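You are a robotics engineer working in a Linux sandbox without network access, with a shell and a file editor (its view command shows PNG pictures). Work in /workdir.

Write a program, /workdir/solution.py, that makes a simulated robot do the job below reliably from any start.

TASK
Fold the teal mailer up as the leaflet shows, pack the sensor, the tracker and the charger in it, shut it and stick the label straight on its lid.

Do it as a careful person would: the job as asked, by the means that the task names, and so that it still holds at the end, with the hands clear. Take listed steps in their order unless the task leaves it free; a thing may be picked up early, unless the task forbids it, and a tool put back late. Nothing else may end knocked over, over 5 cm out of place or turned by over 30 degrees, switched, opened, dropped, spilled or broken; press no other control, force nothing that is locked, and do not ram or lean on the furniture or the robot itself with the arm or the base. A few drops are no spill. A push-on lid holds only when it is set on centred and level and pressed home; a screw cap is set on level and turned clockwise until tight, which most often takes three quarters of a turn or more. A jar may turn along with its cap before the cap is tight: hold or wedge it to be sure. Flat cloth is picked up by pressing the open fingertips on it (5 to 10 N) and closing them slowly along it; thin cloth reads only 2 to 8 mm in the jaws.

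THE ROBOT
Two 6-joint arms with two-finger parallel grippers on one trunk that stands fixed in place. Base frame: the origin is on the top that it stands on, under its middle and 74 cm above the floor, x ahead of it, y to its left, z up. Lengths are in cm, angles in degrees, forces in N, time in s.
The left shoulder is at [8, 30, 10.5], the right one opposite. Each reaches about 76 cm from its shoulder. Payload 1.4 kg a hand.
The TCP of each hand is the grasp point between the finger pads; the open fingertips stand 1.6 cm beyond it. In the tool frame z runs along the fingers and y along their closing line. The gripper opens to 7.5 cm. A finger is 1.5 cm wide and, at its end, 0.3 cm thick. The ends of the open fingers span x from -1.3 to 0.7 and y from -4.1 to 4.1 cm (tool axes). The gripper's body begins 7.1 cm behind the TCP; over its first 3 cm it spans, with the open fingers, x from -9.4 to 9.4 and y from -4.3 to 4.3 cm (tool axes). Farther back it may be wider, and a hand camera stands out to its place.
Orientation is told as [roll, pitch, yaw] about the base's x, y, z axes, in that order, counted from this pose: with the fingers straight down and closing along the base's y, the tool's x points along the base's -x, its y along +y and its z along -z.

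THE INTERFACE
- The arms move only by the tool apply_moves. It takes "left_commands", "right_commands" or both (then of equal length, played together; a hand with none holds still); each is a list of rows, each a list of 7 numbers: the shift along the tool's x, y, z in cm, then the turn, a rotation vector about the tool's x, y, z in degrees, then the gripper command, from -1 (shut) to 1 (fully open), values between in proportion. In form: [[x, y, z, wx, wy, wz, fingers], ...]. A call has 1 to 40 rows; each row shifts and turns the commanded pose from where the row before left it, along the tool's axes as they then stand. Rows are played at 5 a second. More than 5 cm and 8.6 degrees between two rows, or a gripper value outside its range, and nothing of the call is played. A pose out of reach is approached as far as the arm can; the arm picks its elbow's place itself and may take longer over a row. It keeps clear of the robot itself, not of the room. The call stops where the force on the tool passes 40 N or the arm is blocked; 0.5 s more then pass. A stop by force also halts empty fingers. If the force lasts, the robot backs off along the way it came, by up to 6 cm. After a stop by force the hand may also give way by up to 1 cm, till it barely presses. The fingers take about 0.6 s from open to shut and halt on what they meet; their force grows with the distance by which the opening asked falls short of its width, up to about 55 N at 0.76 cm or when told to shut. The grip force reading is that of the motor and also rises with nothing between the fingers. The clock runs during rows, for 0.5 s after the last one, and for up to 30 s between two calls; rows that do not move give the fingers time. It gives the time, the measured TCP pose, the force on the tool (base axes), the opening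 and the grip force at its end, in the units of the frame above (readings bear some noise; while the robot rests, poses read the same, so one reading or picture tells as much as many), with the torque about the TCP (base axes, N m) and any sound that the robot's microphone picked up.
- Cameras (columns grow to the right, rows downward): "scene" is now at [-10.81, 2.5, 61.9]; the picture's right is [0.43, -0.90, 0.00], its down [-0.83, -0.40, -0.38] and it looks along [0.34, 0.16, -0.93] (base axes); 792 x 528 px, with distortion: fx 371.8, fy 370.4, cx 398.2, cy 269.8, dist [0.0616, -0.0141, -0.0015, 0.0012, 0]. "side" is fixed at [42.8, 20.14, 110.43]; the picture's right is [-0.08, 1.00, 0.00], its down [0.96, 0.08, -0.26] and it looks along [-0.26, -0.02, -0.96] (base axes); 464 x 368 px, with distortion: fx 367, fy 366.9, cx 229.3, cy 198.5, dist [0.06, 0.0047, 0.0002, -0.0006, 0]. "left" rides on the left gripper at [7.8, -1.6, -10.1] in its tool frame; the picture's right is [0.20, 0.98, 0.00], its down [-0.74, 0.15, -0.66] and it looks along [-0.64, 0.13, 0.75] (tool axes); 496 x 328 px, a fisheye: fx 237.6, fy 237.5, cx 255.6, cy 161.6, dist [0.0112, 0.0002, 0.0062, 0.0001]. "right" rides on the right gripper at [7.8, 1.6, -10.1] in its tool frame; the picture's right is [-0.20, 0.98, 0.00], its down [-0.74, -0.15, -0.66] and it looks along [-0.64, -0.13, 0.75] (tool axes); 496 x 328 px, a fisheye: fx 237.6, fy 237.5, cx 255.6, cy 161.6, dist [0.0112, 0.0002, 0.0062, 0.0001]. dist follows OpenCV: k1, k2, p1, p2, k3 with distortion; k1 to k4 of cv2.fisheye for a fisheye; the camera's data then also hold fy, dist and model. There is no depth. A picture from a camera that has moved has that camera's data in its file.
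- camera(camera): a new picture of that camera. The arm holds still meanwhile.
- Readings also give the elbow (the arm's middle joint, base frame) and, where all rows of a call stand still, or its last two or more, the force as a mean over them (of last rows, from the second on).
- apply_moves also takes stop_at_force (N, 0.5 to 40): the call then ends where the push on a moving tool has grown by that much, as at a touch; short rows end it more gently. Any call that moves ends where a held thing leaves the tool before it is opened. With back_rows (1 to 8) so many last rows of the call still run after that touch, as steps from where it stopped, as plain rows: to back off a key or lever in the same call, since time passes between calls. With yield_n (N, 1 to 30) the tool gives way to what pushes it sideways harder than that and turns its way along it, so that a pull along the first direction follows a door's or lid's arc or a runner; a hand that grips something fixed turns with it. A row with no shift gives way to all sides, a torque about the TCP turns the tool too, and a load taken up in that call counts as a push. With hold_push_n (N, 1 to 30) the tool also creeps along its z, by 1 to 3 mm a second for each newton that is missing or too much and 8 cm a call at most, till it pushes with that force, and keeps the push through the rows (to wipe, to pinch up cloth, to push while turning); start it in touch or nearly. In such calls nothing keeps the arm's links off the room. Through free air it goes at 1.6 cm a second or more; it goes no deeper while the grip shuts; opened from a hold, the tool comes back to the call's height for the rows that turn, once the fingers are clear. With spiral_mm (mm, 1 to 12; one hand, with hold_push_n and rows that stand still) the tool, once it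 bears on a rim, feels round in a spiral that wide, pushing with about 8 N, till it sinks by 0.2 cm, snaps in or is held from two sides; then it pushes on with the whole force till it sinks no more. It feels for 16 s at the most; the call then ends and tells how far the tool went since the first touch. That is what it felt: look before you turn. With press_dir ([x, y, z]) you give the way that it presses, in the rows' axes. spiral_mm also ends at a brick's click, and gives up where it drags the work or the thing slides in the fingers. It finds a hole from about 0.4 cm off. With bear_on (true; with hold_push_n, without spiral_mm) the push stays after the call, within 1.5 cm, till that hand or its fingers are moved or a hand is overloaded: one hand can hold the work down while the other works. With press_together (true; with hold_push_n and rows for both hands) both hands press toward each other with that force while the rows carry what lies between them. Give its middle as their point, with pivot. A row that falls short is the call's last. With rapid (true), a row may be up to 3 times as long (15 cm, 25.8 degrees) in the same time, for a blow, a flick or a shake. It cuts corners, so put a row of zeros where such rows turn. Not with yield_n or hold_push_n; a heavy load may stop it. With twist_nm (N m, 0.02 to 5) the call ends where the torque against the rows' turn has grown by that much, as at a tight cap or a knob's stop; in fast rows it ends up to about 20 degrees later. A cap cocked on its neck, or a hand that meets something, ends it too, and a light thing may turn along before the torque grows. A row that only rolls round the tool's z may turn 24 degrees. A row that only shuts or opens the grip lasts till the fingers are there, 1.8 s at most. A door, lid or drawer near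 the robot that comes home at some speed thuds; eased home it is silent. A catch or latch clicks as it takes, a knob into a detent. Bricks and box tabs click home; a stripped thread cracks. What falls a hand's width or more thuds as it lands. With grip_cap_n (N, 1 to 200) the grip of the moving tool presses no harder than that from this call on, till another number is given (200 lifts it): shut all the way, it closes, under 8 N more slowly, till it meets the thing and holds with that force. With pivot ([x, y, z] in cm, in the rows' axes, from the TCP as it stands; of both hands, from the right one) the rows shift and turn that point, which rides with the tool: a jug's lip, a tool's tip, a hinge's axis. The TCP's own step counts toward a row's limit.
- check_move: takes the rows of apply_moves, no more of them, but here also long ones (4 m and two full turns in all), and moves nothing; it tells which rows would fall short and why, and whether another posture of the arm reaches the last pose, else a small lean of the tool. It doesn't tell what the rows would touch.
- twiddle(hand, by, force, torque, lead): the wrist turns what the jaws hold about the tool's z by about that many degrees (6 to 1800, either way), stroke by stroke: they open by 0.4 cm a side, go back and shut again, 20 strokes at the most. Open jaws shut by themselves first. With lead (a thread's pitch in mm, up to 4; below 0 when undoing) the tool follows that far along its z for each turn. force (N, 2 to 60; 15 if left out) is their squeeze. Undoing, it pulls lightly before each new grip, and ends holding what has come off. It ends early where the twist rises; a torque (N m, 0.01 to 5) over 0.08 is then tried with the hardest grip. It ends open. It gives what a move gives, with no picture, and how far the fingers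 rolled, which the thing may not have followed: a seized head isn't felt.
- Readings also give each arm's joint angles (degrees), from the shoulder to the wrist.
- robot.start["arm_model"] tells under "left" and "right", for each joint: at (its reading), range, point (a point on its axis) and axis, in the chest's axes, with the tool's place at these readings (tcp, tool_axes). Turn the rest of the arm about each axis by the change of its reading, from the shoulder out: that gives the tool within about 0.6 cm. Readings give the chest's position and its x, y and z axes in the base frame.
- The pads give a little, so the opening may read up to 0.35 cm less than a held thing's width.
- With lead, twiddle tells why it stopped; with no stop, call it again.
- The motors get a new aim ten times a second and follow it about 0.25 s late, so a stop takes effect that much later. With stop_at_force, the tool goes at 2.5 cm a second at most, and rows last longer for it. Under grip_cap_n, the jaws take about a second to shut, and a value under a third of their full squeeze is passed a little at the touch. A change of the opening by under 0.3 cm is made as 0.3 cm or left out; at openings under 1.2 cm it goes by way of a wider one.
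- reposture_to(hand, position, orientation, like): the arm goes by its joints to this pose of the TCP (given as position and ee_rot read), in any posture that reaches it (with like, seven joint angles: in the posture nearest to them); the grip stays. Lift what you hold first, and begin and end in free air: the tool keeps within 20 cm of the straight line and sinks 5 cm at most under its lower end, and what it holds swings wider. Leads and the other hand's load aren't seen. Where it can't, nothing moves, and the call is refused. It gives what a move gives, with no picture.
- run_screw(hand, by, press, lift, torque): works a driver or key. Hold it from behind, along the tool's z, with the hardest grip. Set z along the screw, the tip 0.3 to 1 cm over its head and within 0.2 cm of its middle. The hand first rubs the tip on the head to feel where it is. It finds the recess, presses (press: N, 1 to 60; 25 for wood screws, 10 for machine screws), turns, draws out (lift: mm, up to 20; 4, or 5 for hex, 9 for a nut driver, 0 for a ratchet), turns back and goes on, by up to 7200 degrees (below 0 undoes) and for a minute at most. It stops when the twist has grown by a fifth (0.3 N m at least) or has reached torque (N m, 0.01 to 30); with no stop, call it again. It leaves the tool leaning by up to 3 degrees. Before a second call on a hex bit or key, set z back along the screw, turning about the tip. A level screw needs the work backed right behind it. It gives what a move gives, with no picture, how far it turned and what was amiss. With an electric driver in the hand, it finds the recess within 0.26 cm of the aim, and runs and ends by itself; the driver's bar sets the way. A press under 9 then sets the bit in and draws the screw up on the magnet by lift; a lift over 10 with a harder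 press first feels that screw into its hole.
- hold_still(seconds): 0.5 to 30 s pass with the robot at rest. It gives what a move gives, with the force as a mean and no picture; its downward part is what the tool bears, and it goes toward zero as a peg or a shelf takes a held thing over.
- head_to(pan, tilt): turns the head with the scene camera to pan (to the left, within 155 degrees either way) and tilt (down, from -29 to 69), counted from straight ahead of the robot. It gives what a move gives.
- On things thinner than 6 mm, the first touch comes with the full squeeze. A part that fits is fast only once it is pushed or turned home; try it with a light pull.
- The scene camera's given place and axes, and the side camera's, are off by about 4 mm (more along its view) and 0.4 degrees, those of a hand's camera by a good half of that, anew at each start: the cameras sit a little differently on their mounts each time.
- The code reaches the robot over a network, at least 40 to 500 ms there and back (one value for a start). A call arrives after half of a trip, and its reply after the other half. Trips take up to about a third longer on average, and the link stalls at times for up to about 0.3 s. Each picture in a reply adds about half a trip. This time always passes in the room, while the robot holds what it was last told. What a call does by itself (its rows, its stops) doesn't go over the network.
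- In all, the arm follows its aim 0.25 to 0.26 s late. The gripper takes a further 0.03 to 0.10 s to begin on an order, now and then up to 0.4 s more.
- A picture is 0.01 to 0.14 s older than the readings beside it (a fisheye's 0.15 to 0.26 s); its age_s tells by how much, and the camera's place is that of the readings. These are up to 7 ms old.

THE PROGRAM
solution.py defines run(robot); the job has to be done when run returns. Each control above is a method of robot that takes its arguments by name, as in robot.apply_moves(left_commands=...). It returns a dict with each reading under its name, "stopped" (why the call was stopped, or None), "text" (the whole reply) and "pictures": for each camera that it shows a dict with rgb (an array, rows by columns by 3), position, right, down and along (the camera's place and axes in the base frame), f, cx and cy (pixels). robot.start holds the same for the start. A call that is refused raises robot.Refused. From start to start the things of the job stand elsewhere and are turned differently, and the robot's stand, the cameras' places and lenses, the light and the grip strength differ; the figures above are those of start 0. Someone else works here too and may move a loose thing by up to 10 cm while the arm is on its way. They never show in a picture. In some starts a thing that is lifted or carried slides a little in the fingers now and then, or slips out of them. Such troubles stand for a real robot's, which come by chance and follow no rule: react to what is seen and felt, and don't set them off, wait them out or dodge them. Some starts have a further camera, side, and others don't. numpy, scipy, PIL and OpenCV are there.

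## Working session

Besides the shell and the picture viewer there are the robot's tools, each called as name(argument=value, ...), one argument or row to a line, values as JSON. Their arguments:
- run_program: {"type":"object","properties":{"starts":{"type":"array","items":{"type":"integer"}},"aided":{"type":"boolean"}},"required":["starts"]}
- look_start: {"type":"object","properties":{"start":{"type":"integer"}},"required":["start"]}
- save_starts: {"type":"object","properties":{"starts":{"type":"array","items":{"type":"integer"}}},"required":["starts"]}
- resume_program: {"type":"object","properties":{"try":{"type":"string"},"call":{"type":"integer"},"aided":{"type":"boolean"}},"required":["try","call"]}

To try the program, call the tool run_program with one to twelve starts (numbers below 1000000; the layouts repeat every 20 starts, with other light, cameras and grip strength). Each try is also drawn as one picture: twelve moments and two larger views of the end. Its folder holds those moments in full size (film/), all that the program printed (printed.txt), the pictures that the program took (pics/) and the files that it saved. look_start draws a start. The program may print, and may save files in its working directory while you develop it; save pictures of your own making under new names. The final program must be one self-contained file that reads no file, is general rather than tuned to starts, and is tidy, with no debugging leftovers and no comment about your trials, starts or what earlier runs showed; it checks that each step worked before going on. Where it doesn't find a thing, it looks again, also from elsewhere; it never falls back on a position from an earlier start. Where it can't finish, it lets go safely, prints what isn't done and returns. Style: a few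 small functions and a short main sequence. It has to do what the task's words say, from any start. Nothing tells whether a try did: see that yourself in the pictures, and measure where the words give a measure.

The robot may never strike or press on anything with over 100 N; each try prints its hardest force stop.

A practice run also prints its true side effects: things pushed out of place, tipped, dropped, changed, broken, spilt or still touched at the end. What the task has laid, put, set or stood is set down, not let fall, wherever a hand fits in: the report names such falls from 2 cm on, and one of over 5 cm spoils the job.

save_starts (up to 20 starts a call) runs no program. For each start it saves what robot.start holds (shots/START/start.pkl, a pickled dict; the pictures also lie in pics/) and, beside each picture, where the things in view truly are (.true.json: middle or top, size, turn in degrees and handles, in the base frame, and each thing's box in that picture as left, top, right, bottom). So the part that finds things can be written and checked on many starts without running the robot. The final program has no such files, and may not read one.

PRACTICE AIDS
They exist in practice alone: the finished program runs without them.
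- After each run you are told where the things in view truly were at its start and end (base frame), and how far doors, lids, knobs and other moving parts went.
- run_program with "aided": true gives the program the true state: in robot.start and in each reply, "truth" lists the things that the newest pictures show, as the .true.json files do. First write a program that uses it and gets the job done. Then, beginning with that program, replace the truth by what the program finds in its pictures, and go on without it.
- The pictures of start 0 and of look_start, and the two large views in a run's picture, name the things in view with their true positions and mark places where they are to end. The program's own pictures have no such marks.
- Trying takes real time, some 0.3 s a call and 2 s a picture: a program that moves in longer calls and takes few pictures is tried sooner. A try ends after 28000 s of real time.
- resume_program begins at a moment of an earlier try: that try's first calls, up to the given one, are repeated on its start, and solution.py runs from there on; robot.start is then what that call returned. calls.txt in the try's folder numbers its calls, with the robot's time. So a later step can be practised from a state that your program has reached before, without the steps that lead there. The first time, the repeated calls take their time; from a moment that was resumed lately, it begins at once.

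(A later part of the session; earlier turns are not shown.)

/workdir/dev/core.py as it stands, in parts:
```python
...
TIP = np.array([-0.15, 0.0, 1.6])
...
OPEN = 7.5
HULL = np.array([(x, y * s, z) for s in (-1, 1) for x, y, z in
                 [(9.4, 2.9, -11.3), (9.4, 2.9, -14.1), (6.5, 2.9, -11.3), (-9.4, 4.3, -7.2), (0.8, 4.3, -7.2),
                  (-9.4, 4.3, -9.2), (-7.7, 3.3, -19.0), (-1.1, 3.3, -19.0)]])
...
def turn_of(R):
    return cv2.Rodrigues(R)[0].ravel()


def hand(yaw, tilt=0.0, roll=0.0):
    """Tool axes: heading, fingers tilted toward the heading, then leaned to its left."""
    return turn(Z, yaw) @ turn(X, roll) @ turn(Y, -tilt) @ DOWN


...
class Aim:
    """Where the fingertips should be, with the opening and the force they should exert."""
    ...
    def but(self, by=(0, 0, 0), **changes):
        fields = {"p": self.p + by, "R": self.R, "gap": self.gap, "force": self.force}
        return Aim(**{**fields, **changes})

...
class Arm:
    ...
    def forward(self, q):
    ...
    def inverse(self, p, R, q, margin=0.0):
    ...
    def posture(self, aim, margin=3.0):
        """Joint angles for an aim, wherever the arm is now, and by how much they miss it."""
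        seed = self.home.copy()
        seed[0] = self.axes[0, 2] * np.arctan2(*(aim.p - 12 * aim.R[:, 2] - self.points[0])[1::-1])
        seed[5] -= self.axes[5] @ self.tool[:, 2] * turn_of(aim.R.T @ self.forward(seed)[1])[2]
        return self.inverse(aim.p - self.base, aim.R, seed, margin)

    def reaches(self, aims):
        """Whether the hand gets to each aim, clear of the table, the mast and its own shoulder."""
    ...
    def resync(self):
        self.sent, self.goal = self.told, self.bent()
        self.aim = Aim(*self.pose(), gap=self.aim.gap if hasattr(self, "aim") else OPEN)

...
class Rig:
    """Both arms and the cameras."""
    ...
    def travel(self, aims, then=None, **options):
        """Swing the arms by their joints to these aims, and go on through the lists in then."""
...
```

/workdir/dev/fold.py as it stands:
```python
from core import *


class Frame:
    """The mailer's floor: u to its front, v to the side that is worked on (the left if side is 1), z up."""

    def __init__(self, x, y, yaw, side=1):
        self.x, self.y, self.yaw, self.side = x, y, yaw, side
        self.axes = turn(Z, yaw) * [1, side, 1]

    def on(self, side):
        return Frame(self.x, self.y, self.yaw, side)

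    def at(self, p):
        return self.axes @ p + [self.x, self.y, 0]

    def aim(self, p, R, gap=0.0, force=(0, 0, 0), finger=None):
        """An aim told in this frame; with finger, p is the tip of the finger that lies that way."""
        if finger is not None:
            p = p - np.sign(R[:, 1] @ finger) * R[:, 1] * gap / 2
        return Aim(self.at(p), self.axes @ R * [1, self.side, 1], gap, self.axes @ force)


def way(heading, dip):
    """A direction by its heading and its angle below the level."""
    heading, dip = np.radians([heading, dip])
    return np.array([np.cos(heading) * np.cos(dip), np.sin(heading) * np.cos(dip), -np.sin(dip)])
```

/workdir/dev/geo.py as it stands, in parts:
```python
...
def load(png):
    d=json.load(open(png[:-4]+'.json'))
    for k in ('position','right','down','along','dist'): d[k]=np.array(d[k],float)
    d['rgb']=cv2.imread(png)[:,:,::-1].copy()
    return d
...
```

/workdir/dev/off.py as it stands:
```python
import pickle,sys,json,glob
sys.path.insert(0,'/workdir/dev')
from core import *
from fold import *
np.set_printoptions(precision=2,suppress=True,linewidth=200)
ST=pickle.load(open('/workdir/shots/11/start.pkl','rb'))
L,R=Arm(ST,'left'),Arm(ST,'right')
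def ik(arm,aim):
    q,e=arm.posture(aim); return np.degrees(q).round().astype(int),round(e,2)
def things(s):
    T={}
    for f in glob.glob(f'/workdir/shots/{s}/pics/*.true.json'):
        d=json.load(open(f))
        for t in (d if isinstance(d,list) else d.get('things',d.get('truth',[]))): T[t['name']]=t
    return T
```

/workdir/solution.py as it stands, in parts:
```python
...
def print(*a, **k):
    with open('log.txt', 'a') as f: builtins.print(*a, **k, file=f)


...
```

```bash
cd /workdir; for s in 11 19 1; do echo "## $s"; tail -n 9 runs/034_start$s/log.txt | cut -c1-240; done; echo '## 12'; tail -n 22 runs/034_start12/log.txt | cut -c1-240; echo '## 5';  grep -n '==' runs/034_start5/log.txt; tail -n 75 runs/034_start5/log.txt | cut -c1-200
```

```text
## 11
     ! 25 38.2 right hand out of reach, a: row 16 (row 16: the arm would meet the robot's body; short by 0.3 cm a
     ! 26 39.1 right hand out of reach, a: row 1 (row 1: the arm would meet the robot's body; short by 0.6 cm and
     ! 27 39.9 right hand out of reach, a: row 1 (row 1: the arm would meet the robot's body; short by 0.6 cm and
     ! 28 40.7 right hand out of reach, a: row 1 (row 1: the arm would meet the robot's body; short by 0.4 cm and
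     ! 29 41.6 right hand out of reach, a: row 1 (row 1: the arm would meet the robot's body; short by 0.5 cm and
     ! 30 42.4 right hand out of reach, a: row 1 (row 1: the arm would meet the robot's body; short by 0.4 cm and
     ! 31 43.2 right hand out of reach, a: row 1 (row 1: the arm would meet the robot's body; short by 0.4 cm and
     ! 32 44.0 right hand out of reach, a: row 1 (row 1: the arm would meet the robot's body; short by 0.4 cm and
STUCK the arm was held up (right hand out of reach, approached as far as the arm can: row 1 (row 1: the arm would meet the robot's body; short by 0.4 cm and 7.0 degrees))
## 19
     ! 64 129.5 right hand out of reach, a: row 1 (row 1: the arm would meet the robot's body; short by 2.0 cm and
     ! 65 130.7 right hand out of reach, a: row 1 (row 1: the arm would meet the robot's body; short by 1.9 cm and
     ! 66 131.8 right hand out of reach, a: row 1 (row 1: the arm would meet the robot's body; short by 2.1 cm and
     ! 67 132.9 right hand out of reach, a: row 1 (row 1: the arm would meet the robot's body; short by 3.5 cm and
     ! 68 134.1 right hand out of reach, a: row 1 (row 1: the arm would meet the robot's body; short by 2.5 cm and
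     ! 69 135.2 right hand out of reach, a: row 1 (row 1: the arm would meet the robot's body; short by 2.5 cm and
     ! 70 136.9 right hand out of reach, a: row 1 (row 1: the arm would meet the robot's body; short by 2.5 cm and
71 138.8 charger r aim [ 5.1 -9.2  0.5] err [-0.5 -0.2  1.3] [-2.  1.  1.] F [ 2. -2. 22.] w 0.0
STUCK the charger is out of reach
## 1
74 133.1 down r aim [ 29.9 -28.    0.5] err [-0.4 -0.  -0.3] [0. 1. 0.] F [0. 2. 6.] w 6.75
{'sensor': ([21.1, -32.3, 0.9], -79.0), 'tracker': ([30.8, -35.1, 0.9], 0.0), 'charger': ([30.0, -28.2, 0.9], 0.0)}
== 2 clear_table call 78 t 141.1 cpu 1
  T 80  box [21.6, 13.9, 0.2] 24 tilt 0
82 150.7  r aim [30.7 18.8  0.3] err [1.1 0.5 0.3] [ 2. -1. -0.] F [ -8. -10.  -1.] w 3.05
     ? IK right 0.9 [62. 60. 21. 78. 87. -7.]
  T 86  box [25.9, 16.9, 0.2] 25 tilt 0
     ! 88 165.1 stopped: stopped in row 5 (right hand): the force on the tool passed its limit  stops so far: 1, the hardest at 40 N
STUCK the arm was held up (stopped in row 5 (right hand): the force on the tool passed its limit at 40 N (the readings are from after the stop); the commanded pose is now the measured one)
## 12
  T 140  box [29.9, 0.3, 0.2] -31 tilt 0 +be -30 -fe -29
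  T 142  box [29.9, 0.3, 0.2] -31 tilt 0 +be -30 -fe -29
144 263.0 l aim [-10.1  10.9   1.8] is [-11.3  10.8   1.8] rot 1 F [2. 6. 0.] w 0.0
144 263.0 r aim [-0.5 -4.5  0.3] is [-1.4 -4.5  0. ] rot 1 F [ 1.  1. 20.] w 4.0
  T 145  box [29.9, 0.3, 0.2] -31 tilt 0 +be -30 back 84 front 90 -be -35 -fe -29
146 265.5 l aim [-3.  12.5  1.8] is [-3.3 12.9  1.6] rot 2 F [-3. -3.  0.] w 0.0
  T 147  box [29.9, 0.3, 0.2] -31 tilt 0 +be 41 back 84 front 90 -be -35 -fe -29
148 269.1 l aim [-3.4  6.1  1.8] is [-4.7  5.9  1.5] rot 2 F [ 7.  4. -0.] w 0.0
  T 149  box [29.8, 0.4, 0.2] -31 tilt 0 +be 172 back 80 front 90 -be -35 -fe -29
  T 153  box [29.8, 0.4, 0.2] -31 tilt 0 -fe -29 +be 94
  T 155  box [29.8, 0.4, 0.2] -31 tilt 0 -fe -29 +be 94
157 286.3 r aim [10.1 10.9  1.8] is [ 9.9 10.8  1.8] rot 1 F [ 4. -0.  2.] w 0.0
157 286.3 l aim [-0.5 -4.5  0.3] is [-1.8 -4.6  0.4] rot 2 F [-1.  1. 23.] w 3.98
  T 158  box [29.8, 0.4, 0.2] -31 tilt 0 -fe -29 +be 94 back 80 front 90 +fe -29
159 288.8 r aim [ 3.  12.5  1.8] is [ 1.9 12.5  2. ] rot 2 F [3. 0. 3.] w 0.0
  T 160  box [29.8, 0.4, 0.2] -31 tilt 0 -fe 56 +be 94 back 80 front 90 -be -35 +fe -29
161 292.4 r aim [3.8 5.9 1.8] is [4.1 5.8 2. ] rot 2 F [ 1.  4. -0.] w 0.0
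  T 162  box [29.9, 0.4, 0.2] -31 tilt 0 -fe 155 +be 94 back 80 front 80 +fe -29 -be -35
     ! 163 294.9 right hand out of reach, a: row 7 (row 7: the arm would meet the robot's body; short by 0.7 cm and
     ! 164 295.8 right hand out of reach, a: row 1 (row 1: the arm would meet the robot's body; short by 1.9 cm and
     ! 165 296.9 stopped: stopped in row 1 (left hand): the force on the tool passed its limit a right hand out of reach, a: row 1 (row 1: the arm would meet the robot's body; short by 1.4 cm and stops so far: 1, the hardest at 45 N
STUCK the arm was held up (stopped in row 1 (left hand): the force on the tool passed its limit at 45 N (the readings are from after the stop); the commanded pose is now the measured one)
## 5
2:== 1 survey call 16 t 23.5 cpu 4
10:== 2 clear_table call 57 t 104.4 cpu 1
18:== 3 drag call 77 t 151.5 cpu 0
25:== 4 raise_front call 90 t 178.4 cpu 0
31:== 5 turn_round call 102 t 198.6 cpu 1
50:== 6 raise_back call 129 t 234.2 cpu 0
74:== 7 step call 167 t 291.4 cpu 1
98:== 8 step call 205 t 348.7 cpu 1
104:== 9 to_edge call 217 t 365.3 cpu 0
123:== 10 <lambda> call 268 t 432.0 cpu 0
150:== 11 <lambda> call 324 t 502.2 cpu 0
172:== 12 step call 361 t 563.0 cpu 1
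== 9 to_edge call 217 t 365.3 cpu 0
  T 219  box [31.9, -0.4, 0.2] 0 tilt 0 -fe 65 -be 93
  T 228  box [31.9, -0.4, 0.2] 0 tilt 0 -be 93 +be 89 -fe 65 back 86 front 90 +fe 87
     ! 246 405.0 stopped: stopped in row 5 (left hand): the held thing left the tool; the comman
247 406.3 l aim [-1.5  9.5  4.2] is [-1.   9.5  3.8] rot 0 F [ 5. -4.  2.] w 1.6
248 408.7 l aim [-1.5  9.5  2.7] is [-1.2  9.6  3.2] rot 1 F [ 2. -2. 29.] w 1.16
  T 249  box [31.9, -0.3, 0.2] 0 tilt 0 +top 70 +inner 103 +outer 90 +be 90 -be 92 +fe 90 -fe 65 back 86 front 89
0.88 21.6
252 411.9 l aim [-1.5  9.5  4.2] is [-1.3  9.3  3.9] rot 1 F [-0.  0. -4.] w 1.77
     ! 253 414.3 heard: click, click
253 414.3 l aim [-1.5  9.5  2.7] is [-1.3  9.5  0.7] rot 1 F [ 1. -0. 14.] w 0.95
  T 254  box [31.9, -0.3, 0.2] 0 tilt 0 +outer 90 +inner 88 +be 90 +top 92 +fe 90 -be 92 -fe 65 back 87 front 89
0.8 11.3
257 417.9 l aim [-1.5  9.5  4.2] is [-1.8  9.8  3.8] rot 2 F [ 0.  1. -4.] w 1.84
     ! 258 420.8 stopped: stopped in row 8 (left hand): the held thing left the tool; the comman
259 421.6 l aim [-1.5  9.5  2.7] is [-1.6  9.7  0.3] rot 2 F [-2. -0.  4.] w 0.92
  T 260  box [32.0, -0.2, 0.2] 0 tilt 0 +be 90 +inner 87 +outer 90 +top 94 -be 92 +fe 90 -fe 65 back 88 front 89
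0.94 4.9
  T 267  box [32.0, -0.2, 0.2] 0 tilt 0 -fe 65 +top 93 +outer 90 -be 92 +fe 90
== 10 <lambda> call 268 t 432.0 cpu 0
  T 270  box [32.0, -0.2, 0.2] 0 tilt 0 -fe 65 +top 93 +outer 90 -be 92 +fe 90
289 458.0 r aim [-0.5  9.5  4.6] is [-0.9  9.5  4. ] rot 1 F [-1. -0. -4.] w 1.73
290 460.3 r aim [-0.5  9.5  3.1] is [-1.  10.9  0.6] rot 5 F [-2. -1. 12.] w 0.92
  T 291  box [31.9, -0.3, 0.2] -1 tilt 0 -be 77 +inner 87 -outer 3 +outer 90 +be 90 +fe 90 -fe 34 +top 93 -top 34 back 88
0.88 0.3
294 464.3 r aim [-0.5  9.5  4.6] is [-0.7  9.7  4.3] rot 1 F [-4.  4. -2.] w 1.8
295 466.7 r aim [-0.5  9.5  3.1] is [-1.3 10.5  0.8] rot 4 F [-2.  1. 12.] w 0.82
  T 296  box [31.9, -0.3, 0.2] -1 tilt 0 -be 79 +inner 87 -outer 3 +outer 90 +be 90 -fe 41 +fe 90 +top 92 -top 34 back 88
0.8 0.7
299 470.5 r aim [-0.5  9.5  4.6] is [-0.7  9.6  4.3] rot 1 F [-4.  3. -2.] w 1.84
300 472.9 r aim [-0.5  9.5  3.1] is [-1.4 10.5  0.7] rot 4 F [-1.  0. 13.] w 0.85
  T 301  box [31.9, -0.3, 0.2] -1 tilt 0 -be 80 +inner 87 -outer 2 +outer 90 +be 90 +fe 90 -fe 42 +top 92 -top 33 back 88
0.94 0.2
304 476.8 r aim [-0.5  9.5  4.6] is [-0.7  9.7  4.4] rot 1 F [-6.  5. -2.] w 1.84
305 479.2 r aim [-0.5  9.5  3.1] is [-0.9 10.3  0.8] rot 4 F [-0. -2. 14.] w 0.68
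  T 306  box [31.9, -0.3, 0.2] -1 tilt 0 -be 83 +inner 87 +outer 90 -outer 2 +be 90 -fe 38 +fe 90 +top 92 -top 33 back 88
0.72 0.1
309 483.0 r aim [-0.5  9.5  4.6] is [-0.7  9.7  4.2] rot 1 F [-0.  2. -3.] w 1.77
310 485.3 r aim [-0.5  9.5  3.1] is [-0.8 10.4  0.6] rot 4 F [-0. -1. 13.] w 0.95
  T 311  box [31.9, -0.3, 0.2] -1 tilt 0 -be 84 +inner 87 -outer 2 +outer 90 +be 90 +fe 90 -fe 29 +top 92 -top 33 back 88
0.85 0.2
314 489.3 r aim [-0.5  9.5  4.6] is [-0.7  9.7  4.1] rot 1 F [-0.  1. -3.] w 1.84
315 491.7 r aim [-0.5  9.5  3.1] is [-0.8 10.2  0.2] rot 4 F [ 1. -2. 12.] w 0.88
  T 316  box [31.9, -0.3, 0.2] -1 tilt 0 -be 86 +inner 87 -outer 3 +outer 90 +be 90 +fe 90 +top 92 -fe 21 -top 33 back 88
0.8 0.1
  T 323  box [31.9, -0.3, 0.2] -1 tilt 0 -top 33 -fe 41 -outer 3 +top 92 -be 86 +outer 90 +fe 90
== 11 <lambda> call 324 t 502.2 cpu 0
  T 326  box [31.9, -0.3, 0.2] -1 tilt 0 -top 33 -outer 3 -fe 41 +top 92 -be 86 +outer 90 +fe 90
  T 328  box [31.9, -0.3, 0.2] -1 tilt 0
grip left (5.65, 0) [ 0.   -0.17 -0.98] 3 3
331 512.2  l aim [32.2  4.   3. ] err [-0.2  0.4 -0.4] [ 2.  1. -1.] F [ 4. -2.  7.] w 0.2
  T 335  box [28.0, 0.4, 0.2] 44 tilt 0 lid -44
  T 337  box [28.0, 0.4, 0.2] 44 tilt 0 lid -44
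344 533.3 r aim [-9.8 11.9 10.8] is [-9.6 12.1 10.8] rot 1 F [ 1.  1. -3.] w 0.0
344 533.3 l aim [ 5.6 -4.5  4. ] is [ 5.9 -2.1  6.3] rot 7 F [2. 0. 9.] w 0.0
  T 345  box [32.1, -5.5, 2.0] 46 tilt 20 lid -40
     ! 346 535.8 heard: thud, thud
346 535.8 r aim [-7.8 10.3 12.7] is [-7.5  9.8 13.1] rot 1 F [-5. -3. -2.] w 0.0
  T 347  box [35.1, -10.8, -69.0] -215 tilt 60
348 538.3 r aim [-7.8  7.  12.7] is [-7.9  6.2 12.4] rot 2 F [ 5. -2.  2.] w 0.0
  T 349  box [35.1, -10.8, -69.0] -215 tilt 60
350 539.9 r aim [-8.7  5.7 11.8] is [-9.2  5.2 11.1] rot 2 F [ 4. -2.  2.] w 0.0
  T 351  box [35.1, -10.8, -69.0] -215 tilt 60
  T 353  box [35.1, -10.8, -69.0] -215 tilt 60
  T 355  box [35.1, -10.8, -69.0] -215 tilt 60
     ? IK right 0.6 [42. 13. 71. 88. 91. -4.]
  T 357  box [35.1, -10.8, -69.0] -215 tilt 60
  T 360  box [35.1, -10.8, -69.0] -215 tilt 60
== 12 step call 361 t 563.0 cpu 1
  T 363  box [35.1, -10.8, -69.0] -215 tilt 60
  T 365  box [35.1, -10.8, -69.0] -215 tilt 60
grip right (5.65, 0) [ 0.   -0.17 -0.98] 7 11
368 574.3  r aim [35.9 -1.6  3. ] err [-0.1  0.3  0.3] [ 1. -0. -1.] F [0. 2. 2.] w 0.0
  T 372  box [35.1, -10.8, -69.0] -215 tilt 60
STUCK no hand can carry the mailer on
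```

```bash
cd /workdir; sed -n 10,106p runs/034_start5/log.txt | cut -c1-170 | grep -v ' aim ' ; head -22 runs/034_start19/log.txt | cut -c1-170; grep -n -i -m3 -A3 'out of reach' runs/034_start12/calls.txt | cut -c1-600; ls runs/034_start12
```

```text
== 2 clear_table call 57 t 104.4 cpu 1
  T 59  box [20.9, 21.1, 0.2] -1 tilt 0
     ! 60 110.0 right hand out of reach, a: row 24 (row 24: the arm can't take that pose from this posture; short 
  T 66  box [29.0, 14.6, 0.2] -3 tilt 0
  T 72  box [28.6, 14.4, 0.2] -4 tilt 0
== 3 drag call 77 t 151.5 cpu 0
  T 79  box [28.6, 14.4, 0.2] -4 tilt 0
  T 84  box [28.6, 14.3, 0.2] -4 tilt 0 front 146 -fe -23 +fe -23
     ? IK right 2.1 [ 41.  58.  19.  88.  45. -27.]
     ? IK right 1.0 [-9. -1. 99. 73. 89. -8.]
  T 89  box [28.6, 14.3, 0.2] -4 tilt 0 +fe -34 front 90
== 4 raise_front call 90 t 178.4 cpu 0
  T 92  box [28.6, 14.3, 0.2] -4 tilt 0 +fe -34 front 90
  T 94  box [28.6, 14.3, 0.2] -4 tilt 0 +fe -34 front 90
grip left (5.65, 0) [ 0.    0.17 -0.98] 6 6
  T 101  box [29.5, -1.5, 0.2] -100 tilt 0 +fe -34 front 89 -fe -34
== 5 turn_round call 102 t 198.6 cpu 1
  T 104  box [29.5, -1.5, 0.2] -100 tilt 0 +fe -34 front 89 -fe -34
  T 108  box [29.5, -1.5, 0.1] -100 tilt 0 front 88 lid 4 back 38 -fe -34 +fe -34
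  T 118  box [29.5, -1.6, 0.1] -101 tilt 0 back 144 front 88 lid -64 -fe -34 -be -17 +be -17 tuck -2
angle 153.11439126231673
  T 120  box [29.5, -1.6, 0.1] -101 tilt 0 back 147 front 88 lid -68 -fe -34 +be -28 -be -28 tuck -3
angle 157.50843199653434
  T 122  box [29.5, -1.6, 0.1] -101 tilt 0 back 150 front 88 lid -71 -fe -34 +be -37 -be -37 tuck -3
angle 160.3547678056066
  T 124  box [29.5, -1.7, 0.1] -101 tilt 0 back 159 front 88 lid -81 +be -71 -be -71 -fe -34 tuck -3
  T 128  box [29.5, -1.7, 0.2] -101 tilt 0 lid -43 +fe -34 front 88 -be -38 back 85 -fe -34 +be -38
== 6 raise_back call 129 t 234.2 cpu 0
  T 131  box [29.5, -1.7, 0.2] -101 tilt 0 lid -43 +fe -34 front 88 -be -38 back 85 -fe -34 +be -38
  T 133  box [29.5, -1.7, 0.2] -101 tilt 0 lid -43 +fe -34 front 88 -be -38 back 85 -fe -34 +be -38
grip right (5.65, 0) [ 0.    0.17 -0.98] 4 4
  T 140  box [30.5, 0.8, 0.2] -31 tilt 0 +be -29 -fe -34
  T 142  box [30.5, 0.8, 0.2] -31 tilt 0 +be -29 -fe -34
  T 145  box [30.5, 0.8, 0.2] -31 tilt 0 +be -29 back 83 front 90 -be -34 -fe -34
  T 147  box [30.5, 0.8, 0.2] -31 tilt 0 +be 55 back 81 front 90 -be -34 +fe -34 -fe -34
  T 149  box [30.5, 0.8, 0.2] -31 tilt 0 +be 166 back 80 front 90 -be -34 -fe -34
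  T 153  box [30.5, 0.8, 0.2] -31 tilt 0 -fe -34 +be 89
  T 155  box [30.5, 0.8, 0.2] -31 tilt 0 -fe -34 +be 89
  T 158  box [30.5, 0.8, 0.2] -31 tilt 0 -fe -34 +be 89 back 80 front 90 +fe -34
  T 160  box [30.5, 0.8, 0.2] -31 tilt 0 -fe 57 +be 89 back 80 front 90 +fe -34 -be -34
  T 162  box [30.5, 0.8, 0.2] -31 tilt 0 -fe 156 +be 89 front 83 back 80 +fe -34 -be -34
  T 166  box [30.5, 0.8, 0.2] -31 tilt 0 +be 89 -fe 83
== 7 step call 167 t 291.4 cpu 1
  T 169  box [30.5, 0.8, 0.2] -31 tilt 0 +be 89 -fe 83
  T 171  box [30.5, 0.8, 0.2] -31 tilt 0 +be 89 -fe 83
grip right (5.65, 0) [ 0.    0.17 -0.98] 4 4
  T 178  box [29.9, 0.2, 0.2] 30 tilt 0 +fe -34 -be -33 -fe 83
  T 180  box [29.9, 0.2, 0.2] 30 tilt 0 +fe -34 -be -33 -fe 83
  T 183  box [29.9, 0.2, 0.2] 30 tilt 0 -be -33 +be 89 back 80 front 90 +fe -34
  T 185  box [29.9, 0.2, 0.2] 30 tilt 0 -be 52 +be 89 back 83 -fe 83 front 90 +fe -34
  T 187  box [29.9, 0.2, 0.2] 30 tilt 0 -be 172 +be 89 back 79 -fe 83 front 89 +fe -34
  T 191  box [29.9, 0.2, 0.2] 30 tilt 0 +fe -34 -be 93 -fe 65
  T 193  box [29.9, 0.2, 0.2] 30 tilt 0 +fe -34 -be 93 -fe 65
  T 196  box [29.9, 0.2, 0.2] 30 tilt 0 +fe -34 -be 93 -fe 65 back 79 front 86
  T 198  box [29.9, 0.2, 0.2] 30 tilt 0 +fe 57 -be 93 -fe 65 back 79 +be 89 front 87
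  T 200  box [29.9, 0.2, 0.2] 30 tilt 0 +fe 164 -be 93 front 81 back 79 -fe 65 +be 89
  T 204  box [29.9, 0.2, 0.2] 30 tilt 0 -be 93 +fe 88 -fe 65
== 8 step call 205 t 348.7 cpu 1
  T 207  box [29.9, 0.2, 0.2] 30 tilt 0 -be 93 +fe 88 -fe 65
  T 209  box [29.9, 0.2, 0.2] 30 tilt 0 -be 93 +fe 88 -fe 65
grip right (5.65, 0) [ 0.    0.17 -0.98] 2 2
  T 216  box [31.9, -0.4, 0.2] 0 tilt 0 -fe 65 -be 93
== 9 to_edge call 217 t 365.3 cpu 0
  T 219  box [31.9, -0.4, 0.2] 0 tilt 0 -fe 65 -be 93
  T 228  box [31.9, -0.4, 0.2] 0 tilt 0 -be 93 +be 89 -fe 65 back 86 front 90 +fe 87
33.900000000000084 [ 21.31  17.47 -26.77   0.08  -0.13  -0.02   0.12   0.06  -0.02] [-0.06 -0.28 -0.02  1.2   0.25 -3.21] [-0.14 -0.34  0.05  2.91  0.48 -1.6 ]
== 1 survey call 16 t 30.6 cpu 4
23 44.7 sensor r aim [22.4 -6.   0.5] err [-0.2  0.1 -0. ] [0. 0. 0.] F [-2. -1.  3.] w 4.42
28 59.5 down r aim [ 21.2 -32.    0.5] err [-0.2 -0.  -0. ] [-0.  0. -0.] F [-1. -2.  5.] w 4.42
37 82.5 tracker r aim [ 24.  -15.1   0.5] err [ 0.1 -0.1 -0.1] [ 0. -0. -0.] F [-1.  1.  4.] w 3.91
44 96.5 down r aim [ 29.7 -35.    0.5] err [-0.5  0.1 -0.2] [ 0.  1. -0.] F [-2. -0.  7.] w 3.91
     ! 49 105.6 right hand out of reach, a: row 2 (row 2: the arm would meet the robot's body; short by 0.5 cm and
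     ! 50 106.8 right hand out of reach, a: row 1 (row 1: the arm would meet the robot's body; short by 1.8 cm and
     ! 51 107.9 right hand out of reach, a: row 1 (row 1: the arm would meet the robot's body; short by 1.7 cm and
     ! 52 109.0 right hand out of reach, a: row 1 (row 1: the arm would meet the robot's body; short by 2.1 cm and
     ! 53 110.2 right hand out of reach, a: row 1 (row 1: the arm would meet the robot's body; short by 3.3 cm and
     ! 54 111.3 right hand out of reach, a: row 1 (row 1: the arm would meet the robot's body; short by 2.4 cm and
     ! 55 112.5 right hand out of reach, a: row 1 (row 1: the arm would meet the robot's body; short by 2.4 cm and
     ! 56 113.6 right hand out of reach, a: row 1 (row 1: the arm would meet the robot's body; short by 2.4 cm and
57 115.5 charger r aim [  7.7 -10.    0.5] err [-0.6 -0.2  1.3] [-2.  0. -0.] F [-1.  2. 23.] w 0.0
     ! 63 128.4 right hand out of reach, a: row 2 (row 2: the arm would meet the robot's body; short by 1.1 cm and
     ! 64 129.5 right hand out of reach, a: row 1 (row 1: the arm would meet the robot's body; short by 2.0 cm and
     ! 65 130.7 right hand out of reach, a: row 1 (row 1: the arm would meet the robot's body; short by 1.9 cm and
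     ! 66 131.8 right hand out of reach, a: row 1 (row 1: the arm would meet the robot's body; short by 2.1 cm and
     ! 67 132.9 right hand out of reach, a: row 1 (row 1: the arm would meet the robot's body; short by 3.5 cm and
     ! 68 134.1 right hand out of reach, a: row 1 (row 1: the arm would meet the robot's body; short by 2.5 cm and
     ! 69 135.2 right hand out of reach, a: row 1 (row 1: the arm would meet the robot's body; short by 2.5 cm and
calls.txt
ck_1.mark
ck_1.pkl
ck_2.mark
ck_2.pkl
ck_3.mark
ck_3.pkl
ck_4.mark
ck_4.pkl
ck_5.mark
ck_5.pkl
ck_6.mark
ck_6.pkl
film
film.png
log.pkl
log.txt
pics
printed.txt
solution.py
```

```bash
cd /workdir/dev
cat > g1.py <<'E'

import pickle
def rows_to(poses, start):
    out, (p0, R0) = [], start
    for p1, R1 in poses:
        out.append([*map(float, R0.T @ (p1 - R1 @ TIP - p0 + R0 @ TIP)), *map(float, np.degrees(turn_of(R0.T @ R1))), -1.0])
        p0, R0 = p1, R1
    return out

def line(arm, rng, target):
    for _ in range(400):
        s = np.sign(arm.points[0, 1])
        a = np.radians(rng.uniform(-20, 100) * -s) if target[1] else np.radians(rng.uniform(-10, 100) * s)
        d = np.array([np.cos(a), np.sin(a), 0])
        z = rng.choice([0.5, 2, 5, 8, 12]) if len(target) == 2 else rng.uniform(1, 10)
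        far = 31 if target[1] else 20
        S = np.array([*target[:2], z]) + far * d
        if len(target) == 3:
            a = np.radians(rng.uniform(-170, -10)); d = np.array([np.cos(a), np.sin(a), 0]); S = np.array([*target[:2], z]) + 22 * d
        R = hand(rng.uniform(-180, 180), rng.uniform(-15, 60), rng.uniform(-35, 35))
        q, e = arm.posture(Aim(S, R), 6)
        if e > .1 or (S + HULL @ R.T)[:, 2].min() < 0.5: continue
        pre = [arm.forward(b)[:2] for b in np.linspace(arm.q, q, 9)[1:]]
        poses, qs = [], []
        for k in range(1, 33):
            q, e = arm.inverse(S - 0.7 * k * d, R, q, 2)
            if e > .1: break
            poses.append((S - 0.7 * k * d, R)); qs.append(q)
        if len(poses) > 12: return pre, poses, qs

def run(robot):
    rig = Rig(robot); rng = np.random.default_rng(int(robot.start['left_position'][0] * 100)); out = []
    def probe(arm, target, n):
        for _ in range(n):
            got = line(arm, rng, target)
            if not got: continue
            pre, poses, qs = got
            try: r = robot.check_move(**{arm.name + '_commands': rows_to(pre + poses, arm.sent)})
            except robot.Refused as e: r = {'text': 'REF ' + str(e)}
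            out.append(dict(arm=arm.name, target=target, poses=poses, qs=qs, text=r['text'], other=(rig.left.q, rig.left.told)))
    probe(rig.right, (8, -30), 70); probe(rig.right, (0, 0), 70); probe(rig.left, (8, 30), 20)
    for k in range(8):
        while True:
            a = Aim((rng.uniform(24, 36), rng.uniform(-2, 10), rng.uniform(14, 16) - 8), hand(rng.uniform(-150, 20), rng.uniform(0, 50), rng.uniform(-25, 25)), OPEN)
            if rig.left.reaches([a]): break
        rig.travel({rig.left: a.but(by=5 * Z)}, rest=2)
        rig.left.resync()
        probe(rig.right, tuple(rig.left.told[0]), 18)
    pickle.dump((out, robot.start['arm_model']), open('guard.pkl', 'wb'))
    print(out[0]['text'])
E
cat core.py g1.py > ../solution.py
```

```text
(no output)
```

run_program(
  starts=[4,16],
  aided=true,
)

```text
start 4: the program ran to its end; ended at 140 s after 312 calls; force stops 0; side effects: none; picture: runs/035_start4/film.png
truly, at the start (base frame, cm): teal mailer middle [22.8, 17.2, 0.2], turned 83.0 degrees; sensor middle [26.7, -13.6, 0.9], turned 115.0 degrees; teal mailer inside top [22.4, 17.3, 0.3], turned 83.0 degrees; tracker middle [13.5, -13.5, 0.9], turned 80.0 degrees; charger middle [4.4, -9.0, 0.9], turned 90.0 degrees; label middle [-1.4, 56.8, 7.5], turned 100.0 degrees; teal mailer right front ear middle [32.9, 28.0, 0.2], turned to -0.0 degrees (shut 90.0, open 0.0); teal mailer right outer wall middle [24.4, 30.1, 0.2], turned to -0.0 degrees (shut 90.0, open 0.0); teal mailer front wall middle [31.5, 16.1, 0.2], turned to 0.0 degrees (shut 90.0, open 0.0); teal mailer right wall top middle [24.8, 33.6, 0.2], turned to 0.0 degrees (shut 90.0, open 0.0); teal mailer right inner wall middle [25.3, 37.0, 0.2],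 turned to 0.0 degrees (shut 90.0, open 0.0); teal mailer right back ear middle [15.7, 30.2, 0.2], turned to 0.0 degrees (shut 90.0, open 0.0); teal mailer left front ear middle [29.9, 4.2, 0.2], turned to -0.0 degrees (shut 90.0, open 0.0); teal mailer back wall middle [14.0, 18.3, 0.2], turned to -0.0 degrees (shut 90.0, open 0.0); teal mailer left outer wall middle [21.1, 4.3, 0.2], turned to -0.0 degrees (shut 90.0, open 0.0); teal mailer right lid wing middle [6.8, 30.4, 0.2], turned to 0.0 degrees (shut 90.0, open 0.0)
truly, at the end (base frame, cm): teal mailer middle [22.8, 17.2, 0.2], turned 83.0 degrees; sensor middle [26.7, -13.6, 0.9], turned 115.0 degrees; teal mailer inside top [22.4, 17.3, 0.3], turned 83.0 degrees; tracker middle [13.5, -13.5, 0.9], turned 80.0 degrees; charger middle [4.4, -9.0, 0.9], turned 90.0 degrees; label middle [-1.4, 56.8, 7.5], turned 100.0 degrees; teal mailer left wall top middle [20.7, 0.9, 0.2], turned to 0.0 degrees (shut 90.0, open 0.0); teal mailer left outer wall middle [21.1, 4.3, 0.2], turned to -0.0 degrees (shut 90.0, open 0.0); teal mailer left inner wall middle [20.3, -2.5, 0.2], turned to 0.0 degrees (shut 90.0, open 0.0); teal mailer left front ear middle [29.9, 4.2, 0.2], turned to -0.0 degrees (shut 90.0, open 0.0); teal mailer left back ear middle [12.7, 6.4, 0.2], turned to 0.0 degrees (shut 90.0, open 0.0); teal mailer front wall middle [31.5, 16.1, 0.2], turned to 0.0 degrees (shut 90.0, open 0.0); teal mailer back wall middle [14.0, 18.3, 0.2], turned to -0.0 degrees (shut 90.0, open 0.0); teal mailer left lid wing middle [4.0, 8.5, 0.2], turned to 0.0 degrees (shut 90.0, open 0.0); teal mailer lid middle [5.5, 19.4, 0.2], turned to -0.0 degrees (shut 90.0, open 0.0); teal mailer right front ear middle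 [32.9, 28.0, 0.2], turned to -0.0 degrees (shut 90.0, open 0.0)
truly, parts that move: teal mailer right front ear turns from 90 (shut) to 0 (open) degrees: -0 at the start, -0 to -0 on the way, -0 at the end; teal mailer right outer wall turns from 90 (shut) to 0 (open) degrees: -0 at the start, -0 to -0 on the way, -0 at the end; teal mailer front wall turns from 90 (shut) to 0 (open) degrees: 0 at the start, 0 to 0 on the way, 0 at the end; teal mailer right wall top turns from 90 (shut) to 0 (open) degrees: 0 at the start, 0 to 0 on the way, 0 at the end; teal mailer right inner wall turns from 90 (shut) to 0 (open) degrees: 0 at the start, 0 to 0 on the way, 0 at the end; teal mailer right back ear turns from 90 (shut) to 0 (open) degrees: 0 at the start, 0 to 0 on the way, 0 at the end; teal mailer left front ear turns from 90 (shut) to 0 (open) degrees: -0 at the start, -0 to -0 on the way, -0 at the end; teal mailer back wall turns from 90 (shut) to 0 (open) degrees: -0 at the start, -0 to -0 on the way, -0 at the end
right hand would fall short: row 32, 33, 34, 35, 36, 37 (row 32: the arm would meet the robot's body; short by 0.7 cm and 0.0 degrees; no clear posture reaches the last pose from here; it does with the tool turned by [-8.0, 10.0, -7.0] degrees about the base axes)

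start 16: the program ran to its end; ended at 154 s after 312 calls; force stops 0; side effects: none; picture: runs/035_start16/film.png
truly, at the start (base frame, cm): teal mailer middle [24.6, 16.6, 0.2], turned 85.0 degrees; sensor middle [26.8, -14.4, 0.9], turned 126.0 degrees; teal mailer inside top [24.2, 16.7, 0.3], turned 85.0 degrees; tracker middle [16.7, -15.7, 0.9], turned 87.0 degrees; charger middle [7.0, -9.6, 0.9], turned 128.0 degrees; label middle [-0.7, 49.0, 7.5], turned 57.0 degrees; teal mailer right front ear middle [34.4, 27.8, 0.2], turned to -0.0 degrees (shut 90.0, open 0.0); teal mailer right outer wall middle [25.8, 29.6, 0.2], turned to -0.0 degrees (shut 90.0, open 0.0); teal mailer right wall top middle [26.2, 33.0, 0.2], turned to 0.0 degrees (shut 90.0, open 0.0); teal mailer front wall middle [33.3, 15.8, 0.2], turned to -0.0 degrees (shut 90.0, open 0.0); teal mailer right inner wall middle [26.5, 36.5, 0.2], turned to 0.0 degrees (shut 90.0, open 0.0); teal mailer right back ear middle [17.1, 29.4, 0.2], turned to 0.0 degrees (shut 90.0, open 0.0); teal mailer left front ear middle [32.1, 3.9, 0.2], turned to -0.0 degrees (shut 90.0, open 0.0); teal mailer back wall middle [15.8, 17.5, 0.2], turned to -0.0 degrees (shut 90.0, open 0.0); teal mailer left outer wall middle [23.4, 3.7, 0.2], turned to -0.0 degrees (shut 90.0, open 0.0); teal mailer left inner wall middle [22.7, -3.2, 0.2], turned to 0.0 degrees (shut 90.0, open 0.0)
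truly, at the end (base frame, cm): teal mailer middle [24.6, 16.6, 0.2], turned 85.0 degrees; sensor middle [26.8, -14.4, 0.9], turned 126.0 degrees; teal mailer inside top [24.2, 16.7, 0.3], turned 85.0 degrees; tracker middle [16.7, -15.7, 0.9], turned 87.0 degrees; charger middle [7.0, -9.6, 0.9], turned 128.0 degrees; label middle [-0.7, 49.0, 7.5], turned 57.0 degrees; teal mailer left outer wall middle [23.4, 3.7, 0.2], turned to -0.0 degrees (shut 90.0, open 0.0); teal mailer left front ear middle [32.1, 3.9, 0.2], turned to -0.0 degrees (shut 90.0, open 0.0); teal mailer left wall top middle [23.1, 0.2, 0.2], turned to 0.0 degrees (shut 90.0, open 0.0); teal mailer front wall middle [33.3, 15.8, 0.2], turned to -0.0 degrees (shut 90.0, open 0.0); teal mailer left back ear middle [14.9, 5.5, 0.2], turned to 0.0 degrees (shut 90.0, open 0.0); teal mailer left inner wall middle [22.7, -3.2, 0.2], turned to 0.0 degrees (shut 90.0, open 0.0); teal mailer back wall middle [15.8, 17.5, 0.2], turned to -0.0 degrees (shut 90.0, open 0.0); teal mailer left lid wing middle [6.2, 7.3, 0.2], turned to 0.0 degrees (shut 90.0, open 0.0); teal mailer lid middle [7.2, 18.3, 0.2], turned to -0.0 degrees (shut 90.0, open 0.0); teal mailer right outer wall middle [25.8, 29.6, 0.2], turned to -0.0 degrees (shut 90.0, open 0.0)
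truly, parts that move: teal mailer right front ear turns from 90 (shut) to 0 (open) degrees: -0 at the start, -0 to -0 on the way, -0 at the end; teal mailer right outer wall turns from 90 (shut) to 0 (open) degrees: -0 at the start, -0 to -0 on the way, -0 at the end; teal mailer right wall top turns from 90 (shut) to 0 (open) degrees: 0 at the start, 0 to 0 on the way, 0 at the end; teal mailer front wall turns from 90 (shut) to 0 (open) degrees: -0 at the start, -0 to -0 on the way, -0 at the end; teal mailer right inner wall turns from 90 (shut) to 0 (open) degrees: 0 at the start, 0 to 0 on the way, 0 at the end; teal mailer right back ear turns from 90 (shut) to 0 (open) degrees: 0 at the start, 0 to 0 on the way, 0 at the end; teal mailer left front ear turns from 90 (shut) to 0 (open) degrees: -0 at the start, -0 to -0 on the way, -0 at the end; teal mailer back wall turns from 90 (shut) to 0 (open) degrees: -0 at the start, -0 to -0 on the way, -0 at the end
right hand would fall short: row 39, 40 (row 39: the arm would meet the robot's body; short by 0.5 cm and 0.0 degrees; no clear posture reaches the last pose from here)
```

```bash
cd /workdir/dev; cat > g2.py <<'E'
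from off import *
import re
D=[]
for s in (4,16):
    out,am=pickle.load(open(f'/workdir/runs/035_start{s}/guard.pkl','rb'))
    sh={n:np.array(am[n]['point'][0])+[0,0,10.5] for n in ('left','right')}
    for o in out:
        m=re.search(r'\(row (\d+): ([^;]*);',o['text'])
        o['k']=int(m[1])-9 if m else None; o['why']=m[2] if m else 'ok'; o['sh']=sh[o['arm']]; o['s']=s; D.append(o)
if __name__=='__main__':
  from collections import Counter
  print(sh)
  print(Counter((o['target'] if len(o['target'])==2 else 'arm',o['why'],(o['k'] or 1)>0) for o in D))
  for tgt in ((8,-30),(0,0)):
    rows=[]
    for o in D:
        if o['target']==tgt and o['k'] and o['k']>0 and 'body' in o['why']:
            p,Rm=o['poses'][o['k']]; h=p+np.vstack([HULL,[[0,0,0]]])@Rm.T
            d=np.linalg.norm((h-[*tgt,0])[:,:2],axis=1); i=d.argmin()
            rows.append((i%8 if i<16 else 9,round(d[i],1),(h[i]-[*tgt,0]).round()))
    rows.sort(key=lambda r:(r[0],r[2][2]))
    print(tgt); print(' '.join(f"{r[0]}:{r[1]}@{r[2][0]:.0f},{r[2][1]:.0f},{r[2][2]:.0f}" for r in rows))
E
python3 g2.py
```

```text
{'left': array([ 6.  , 30.  ,  6.41]), 'right': array([  6.  , -30.  ,   6.41])}
Counter({('arm', 'the arm would meet the other arm', True): 156, ((8, -30), "the arm would meet the robot's body", True): 97, ((0, 0), "the arm would meet the robot's body", True): 95, ('arm', 'the arm would meet the other arm', False): 77, ((0, 0), "the arm would meet the robot's body", False): 43, ('arm', 'ok', True): 38, ((8, -30), 'ok', True): 29, ((8, 30), "the arm would meet the robot's body", True): 26, ('arm', "the arm would meet the robot's body", False): 17, ((8, -30), "the arm would meet the robot's body", False): 14, ((8, 30), 'ok', True): 10, ((8, 30), "the arm would meet the robot's body", False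): 4, ((0, 0), 'ok', True): 2})
(8, -30)
0:5.8@1,6,6 0:3.8@-2,3,6 0:2.4@-0,2,7 0:4.3@-4,2,7 0:6.1@2,6,7 0:3.8@-2,3,10 0:25.5@-3,25,10 0:3.8@-2,3,10 0:4.1@2,4,11 0:3.8@4,0,11 0:1.9@1,1,12 0:3.5@-3,2,12 0:4.6@3,4,13 0:5.8@2,5,13 0:4.5@4,-0,13 0:1.8@0,2,13 0:1.2@-1,-1,14 0:4.0@-1,4,15 0:2.6@2,1,16 0:0.2@0,-0,18 0:1.1@-1,-1,19 1:2.6@0,3,3 1:3.1@1,-3,4 1:3.6@4,-0,5 1:7.1@5,5,8 1:3.9@3,2,8 1:4.3@3,3,8 1:4.7@4,3,9 1:6.1@-0,6,9 1:2.2@1,2,10 1:4.3@2,4,10 1:5.1@3,4,11 1:4.3@2,4,11 1:5.0@4,3,12 1:4.1@4,-0,12 1:5.7@1,6,13 1:2.6@2,1,14 1:4.9@4,3,14 1:4.9@5,2,14 1:3.4@3,-1,15 1:7.2@5,6,16 1:2.5@2,2,18 1:17.9@5,17,18 1:2.9@2,2,20 2:3.6@-2,3,10 2:3.9@3,-2,12 2:3.2@-1,3,13 2:3.4@2,-3,18 2:3.4@0,3,18 3:8.1@1,8,6 3:8.7@-6,7,14 4:5.4@5,1,7 4:4.8@5,1,8 4:5.7@5,2,8 4:6.7@4,6,8 4:6.0@6,-1,9 4:5.8@6,-0,9 4:8.1@5,6,10 4:9.3@1,9,10 4:5.7@5,-2,11 4:5.8@2,5,11 4:4.0@3,2,12 4:7.5@4,6,13 4:2.5@2,-1,16 4:5.5@4,4,16 4:5.8@1,6,16 5:6.3@6,-0,13 5:6.8@6,-3,17 6:2.7@3,-0,16 6:2.3@2,2,17 6:6.8@0,7,18 6:7.0@6,3,18 6:1.7@1,-1,18 6:2.4@-1,-2,21 6:6.0@5,3,21 6:3.0@3,0,23 6:16.9@-0,17,24 6:4.7@-2,4,25 6:2.5@2,-0,26 6:5.9@2,6,26 6:5.2@1,5,28 7:7.8@2,8,15 7:1.9@1,-2,15 7:5.7@4,4,15 7:0.4@0,0,15 7:2.9@1,3,16 7:4.6@4,1,17 7:4.5@-2,4,18 7:1.8@-2,1,18 7:0.8@-1,-0,18 7:3.5@-2,3,19 7:6.2@6,-0,20 7:2.4@-1,-2,22 7:5.9@4,4,24 7:1.6@-1,-1,25 7:1.7@-2,-1,26 7:4.7@4,-2,26
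(0, 0)
0:2.5@1,2,11 0:1.5@-0,-2,15 0:1.1@-1,-0,16 1:1.9@-1,-2,14 1:1.0@1,-0,14 2:2.1@-2,1,11 2:1.8@-0,-2,11 2:2.8@0,-3,13 2:5.5@1,-5,13 2:1.1@0,-1,15 2:1.6@-2,-0,17 3:4.5@4,0,8 3:3.9@4,-1,10 3:7.6@4,6,11 3:1.4@-0,-1,12 3:4.9@-1,-5,12 3:3.6@3,-2,12 3:1.8@2,0,12 3:3.3@1,-3,14 3:0.6@1,0,14 3:12.8@11,-7,15 3:5.5@3,5,15 3:3.9@3,3,15 3:6.8@5,-4,15 3:3.8@0,4,15 3:1.6@-1,-1,16 3:6.3@6,-1,17 3:0.6@-0,1,18 3:0.3@-0,-0,19 3:14.7@10,-11,21 3:0.6@-1,-0,24 3:3.5@4,-0,24 3:3.6@4,-0,25 4:4.2@4,-2,7 4:4.7@4,-3,7 4:6.5@6,-2,8 4:4.4@3,-3,9 4:7.6@6,-5,9 4:6.2@6,-0,9 4:5.1@5,-2,9 4:7.9@8,-2,10 4:2.3@2,1,10 4:2.9@1,-3,11 4:3.9@4,0,12 4:2.7@3,-1,12 4:4.6@3,-4,13 4:4.9@5,1,13 4:4.2@-1,-4,13 4:2.8@3,0,13 4:4.1@2,-3,13 4:3.4@3,-1,13 4:6.0@6,-2,13 4:1.9@2,0,13 4:2.1@2,-0,13 4:3.8@2,-3,15 4:2.8@-2,-2,16 4:3.5@3,-2,16 4:1.3@-0,-1,18 4:2.9@-1,-3,19 4:1.0@1,-0,20 4:2.1@2,0,20 4:3.6@1,-3,20 4:1.2@0,1,20 4:1.8@-2,-1,20 5:2.6@2,2,14 5:3.2@1,3,14 5:4.2@-2,-4,17 5:2.3@2,0,18 5:2.3@1,2,20 5:2.5@-2,-2,20 5:4.6@4,-2,22 5:3.5@3,-2,26 6:2.1@1,-2,16 6:4.9@4,2,17 6:2.1@-1,-2,19 6:1.5@1,-1,20 6:1.3@1,1,20 6:1.9@1,-1,21 6:3.0@3,1,23 6:4.7@4,2,23 6:1.7@1,1,27 6:5.4@1,-5,27 6:2.1@2,-1,32 7:4.6@-1,-5,17 7:2.5@0,3,19 7:3.4@3,2,21 7:2.9@3,-1,22 7:1.2@-1,-1,25 7:2.8@3,-1,30 9:8.1@7,-4,0 9:8.1@8,-3,0 9:6.0@6,-2,2 9:3.9@4,-1,5 9:5.3@5,-2,5
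```

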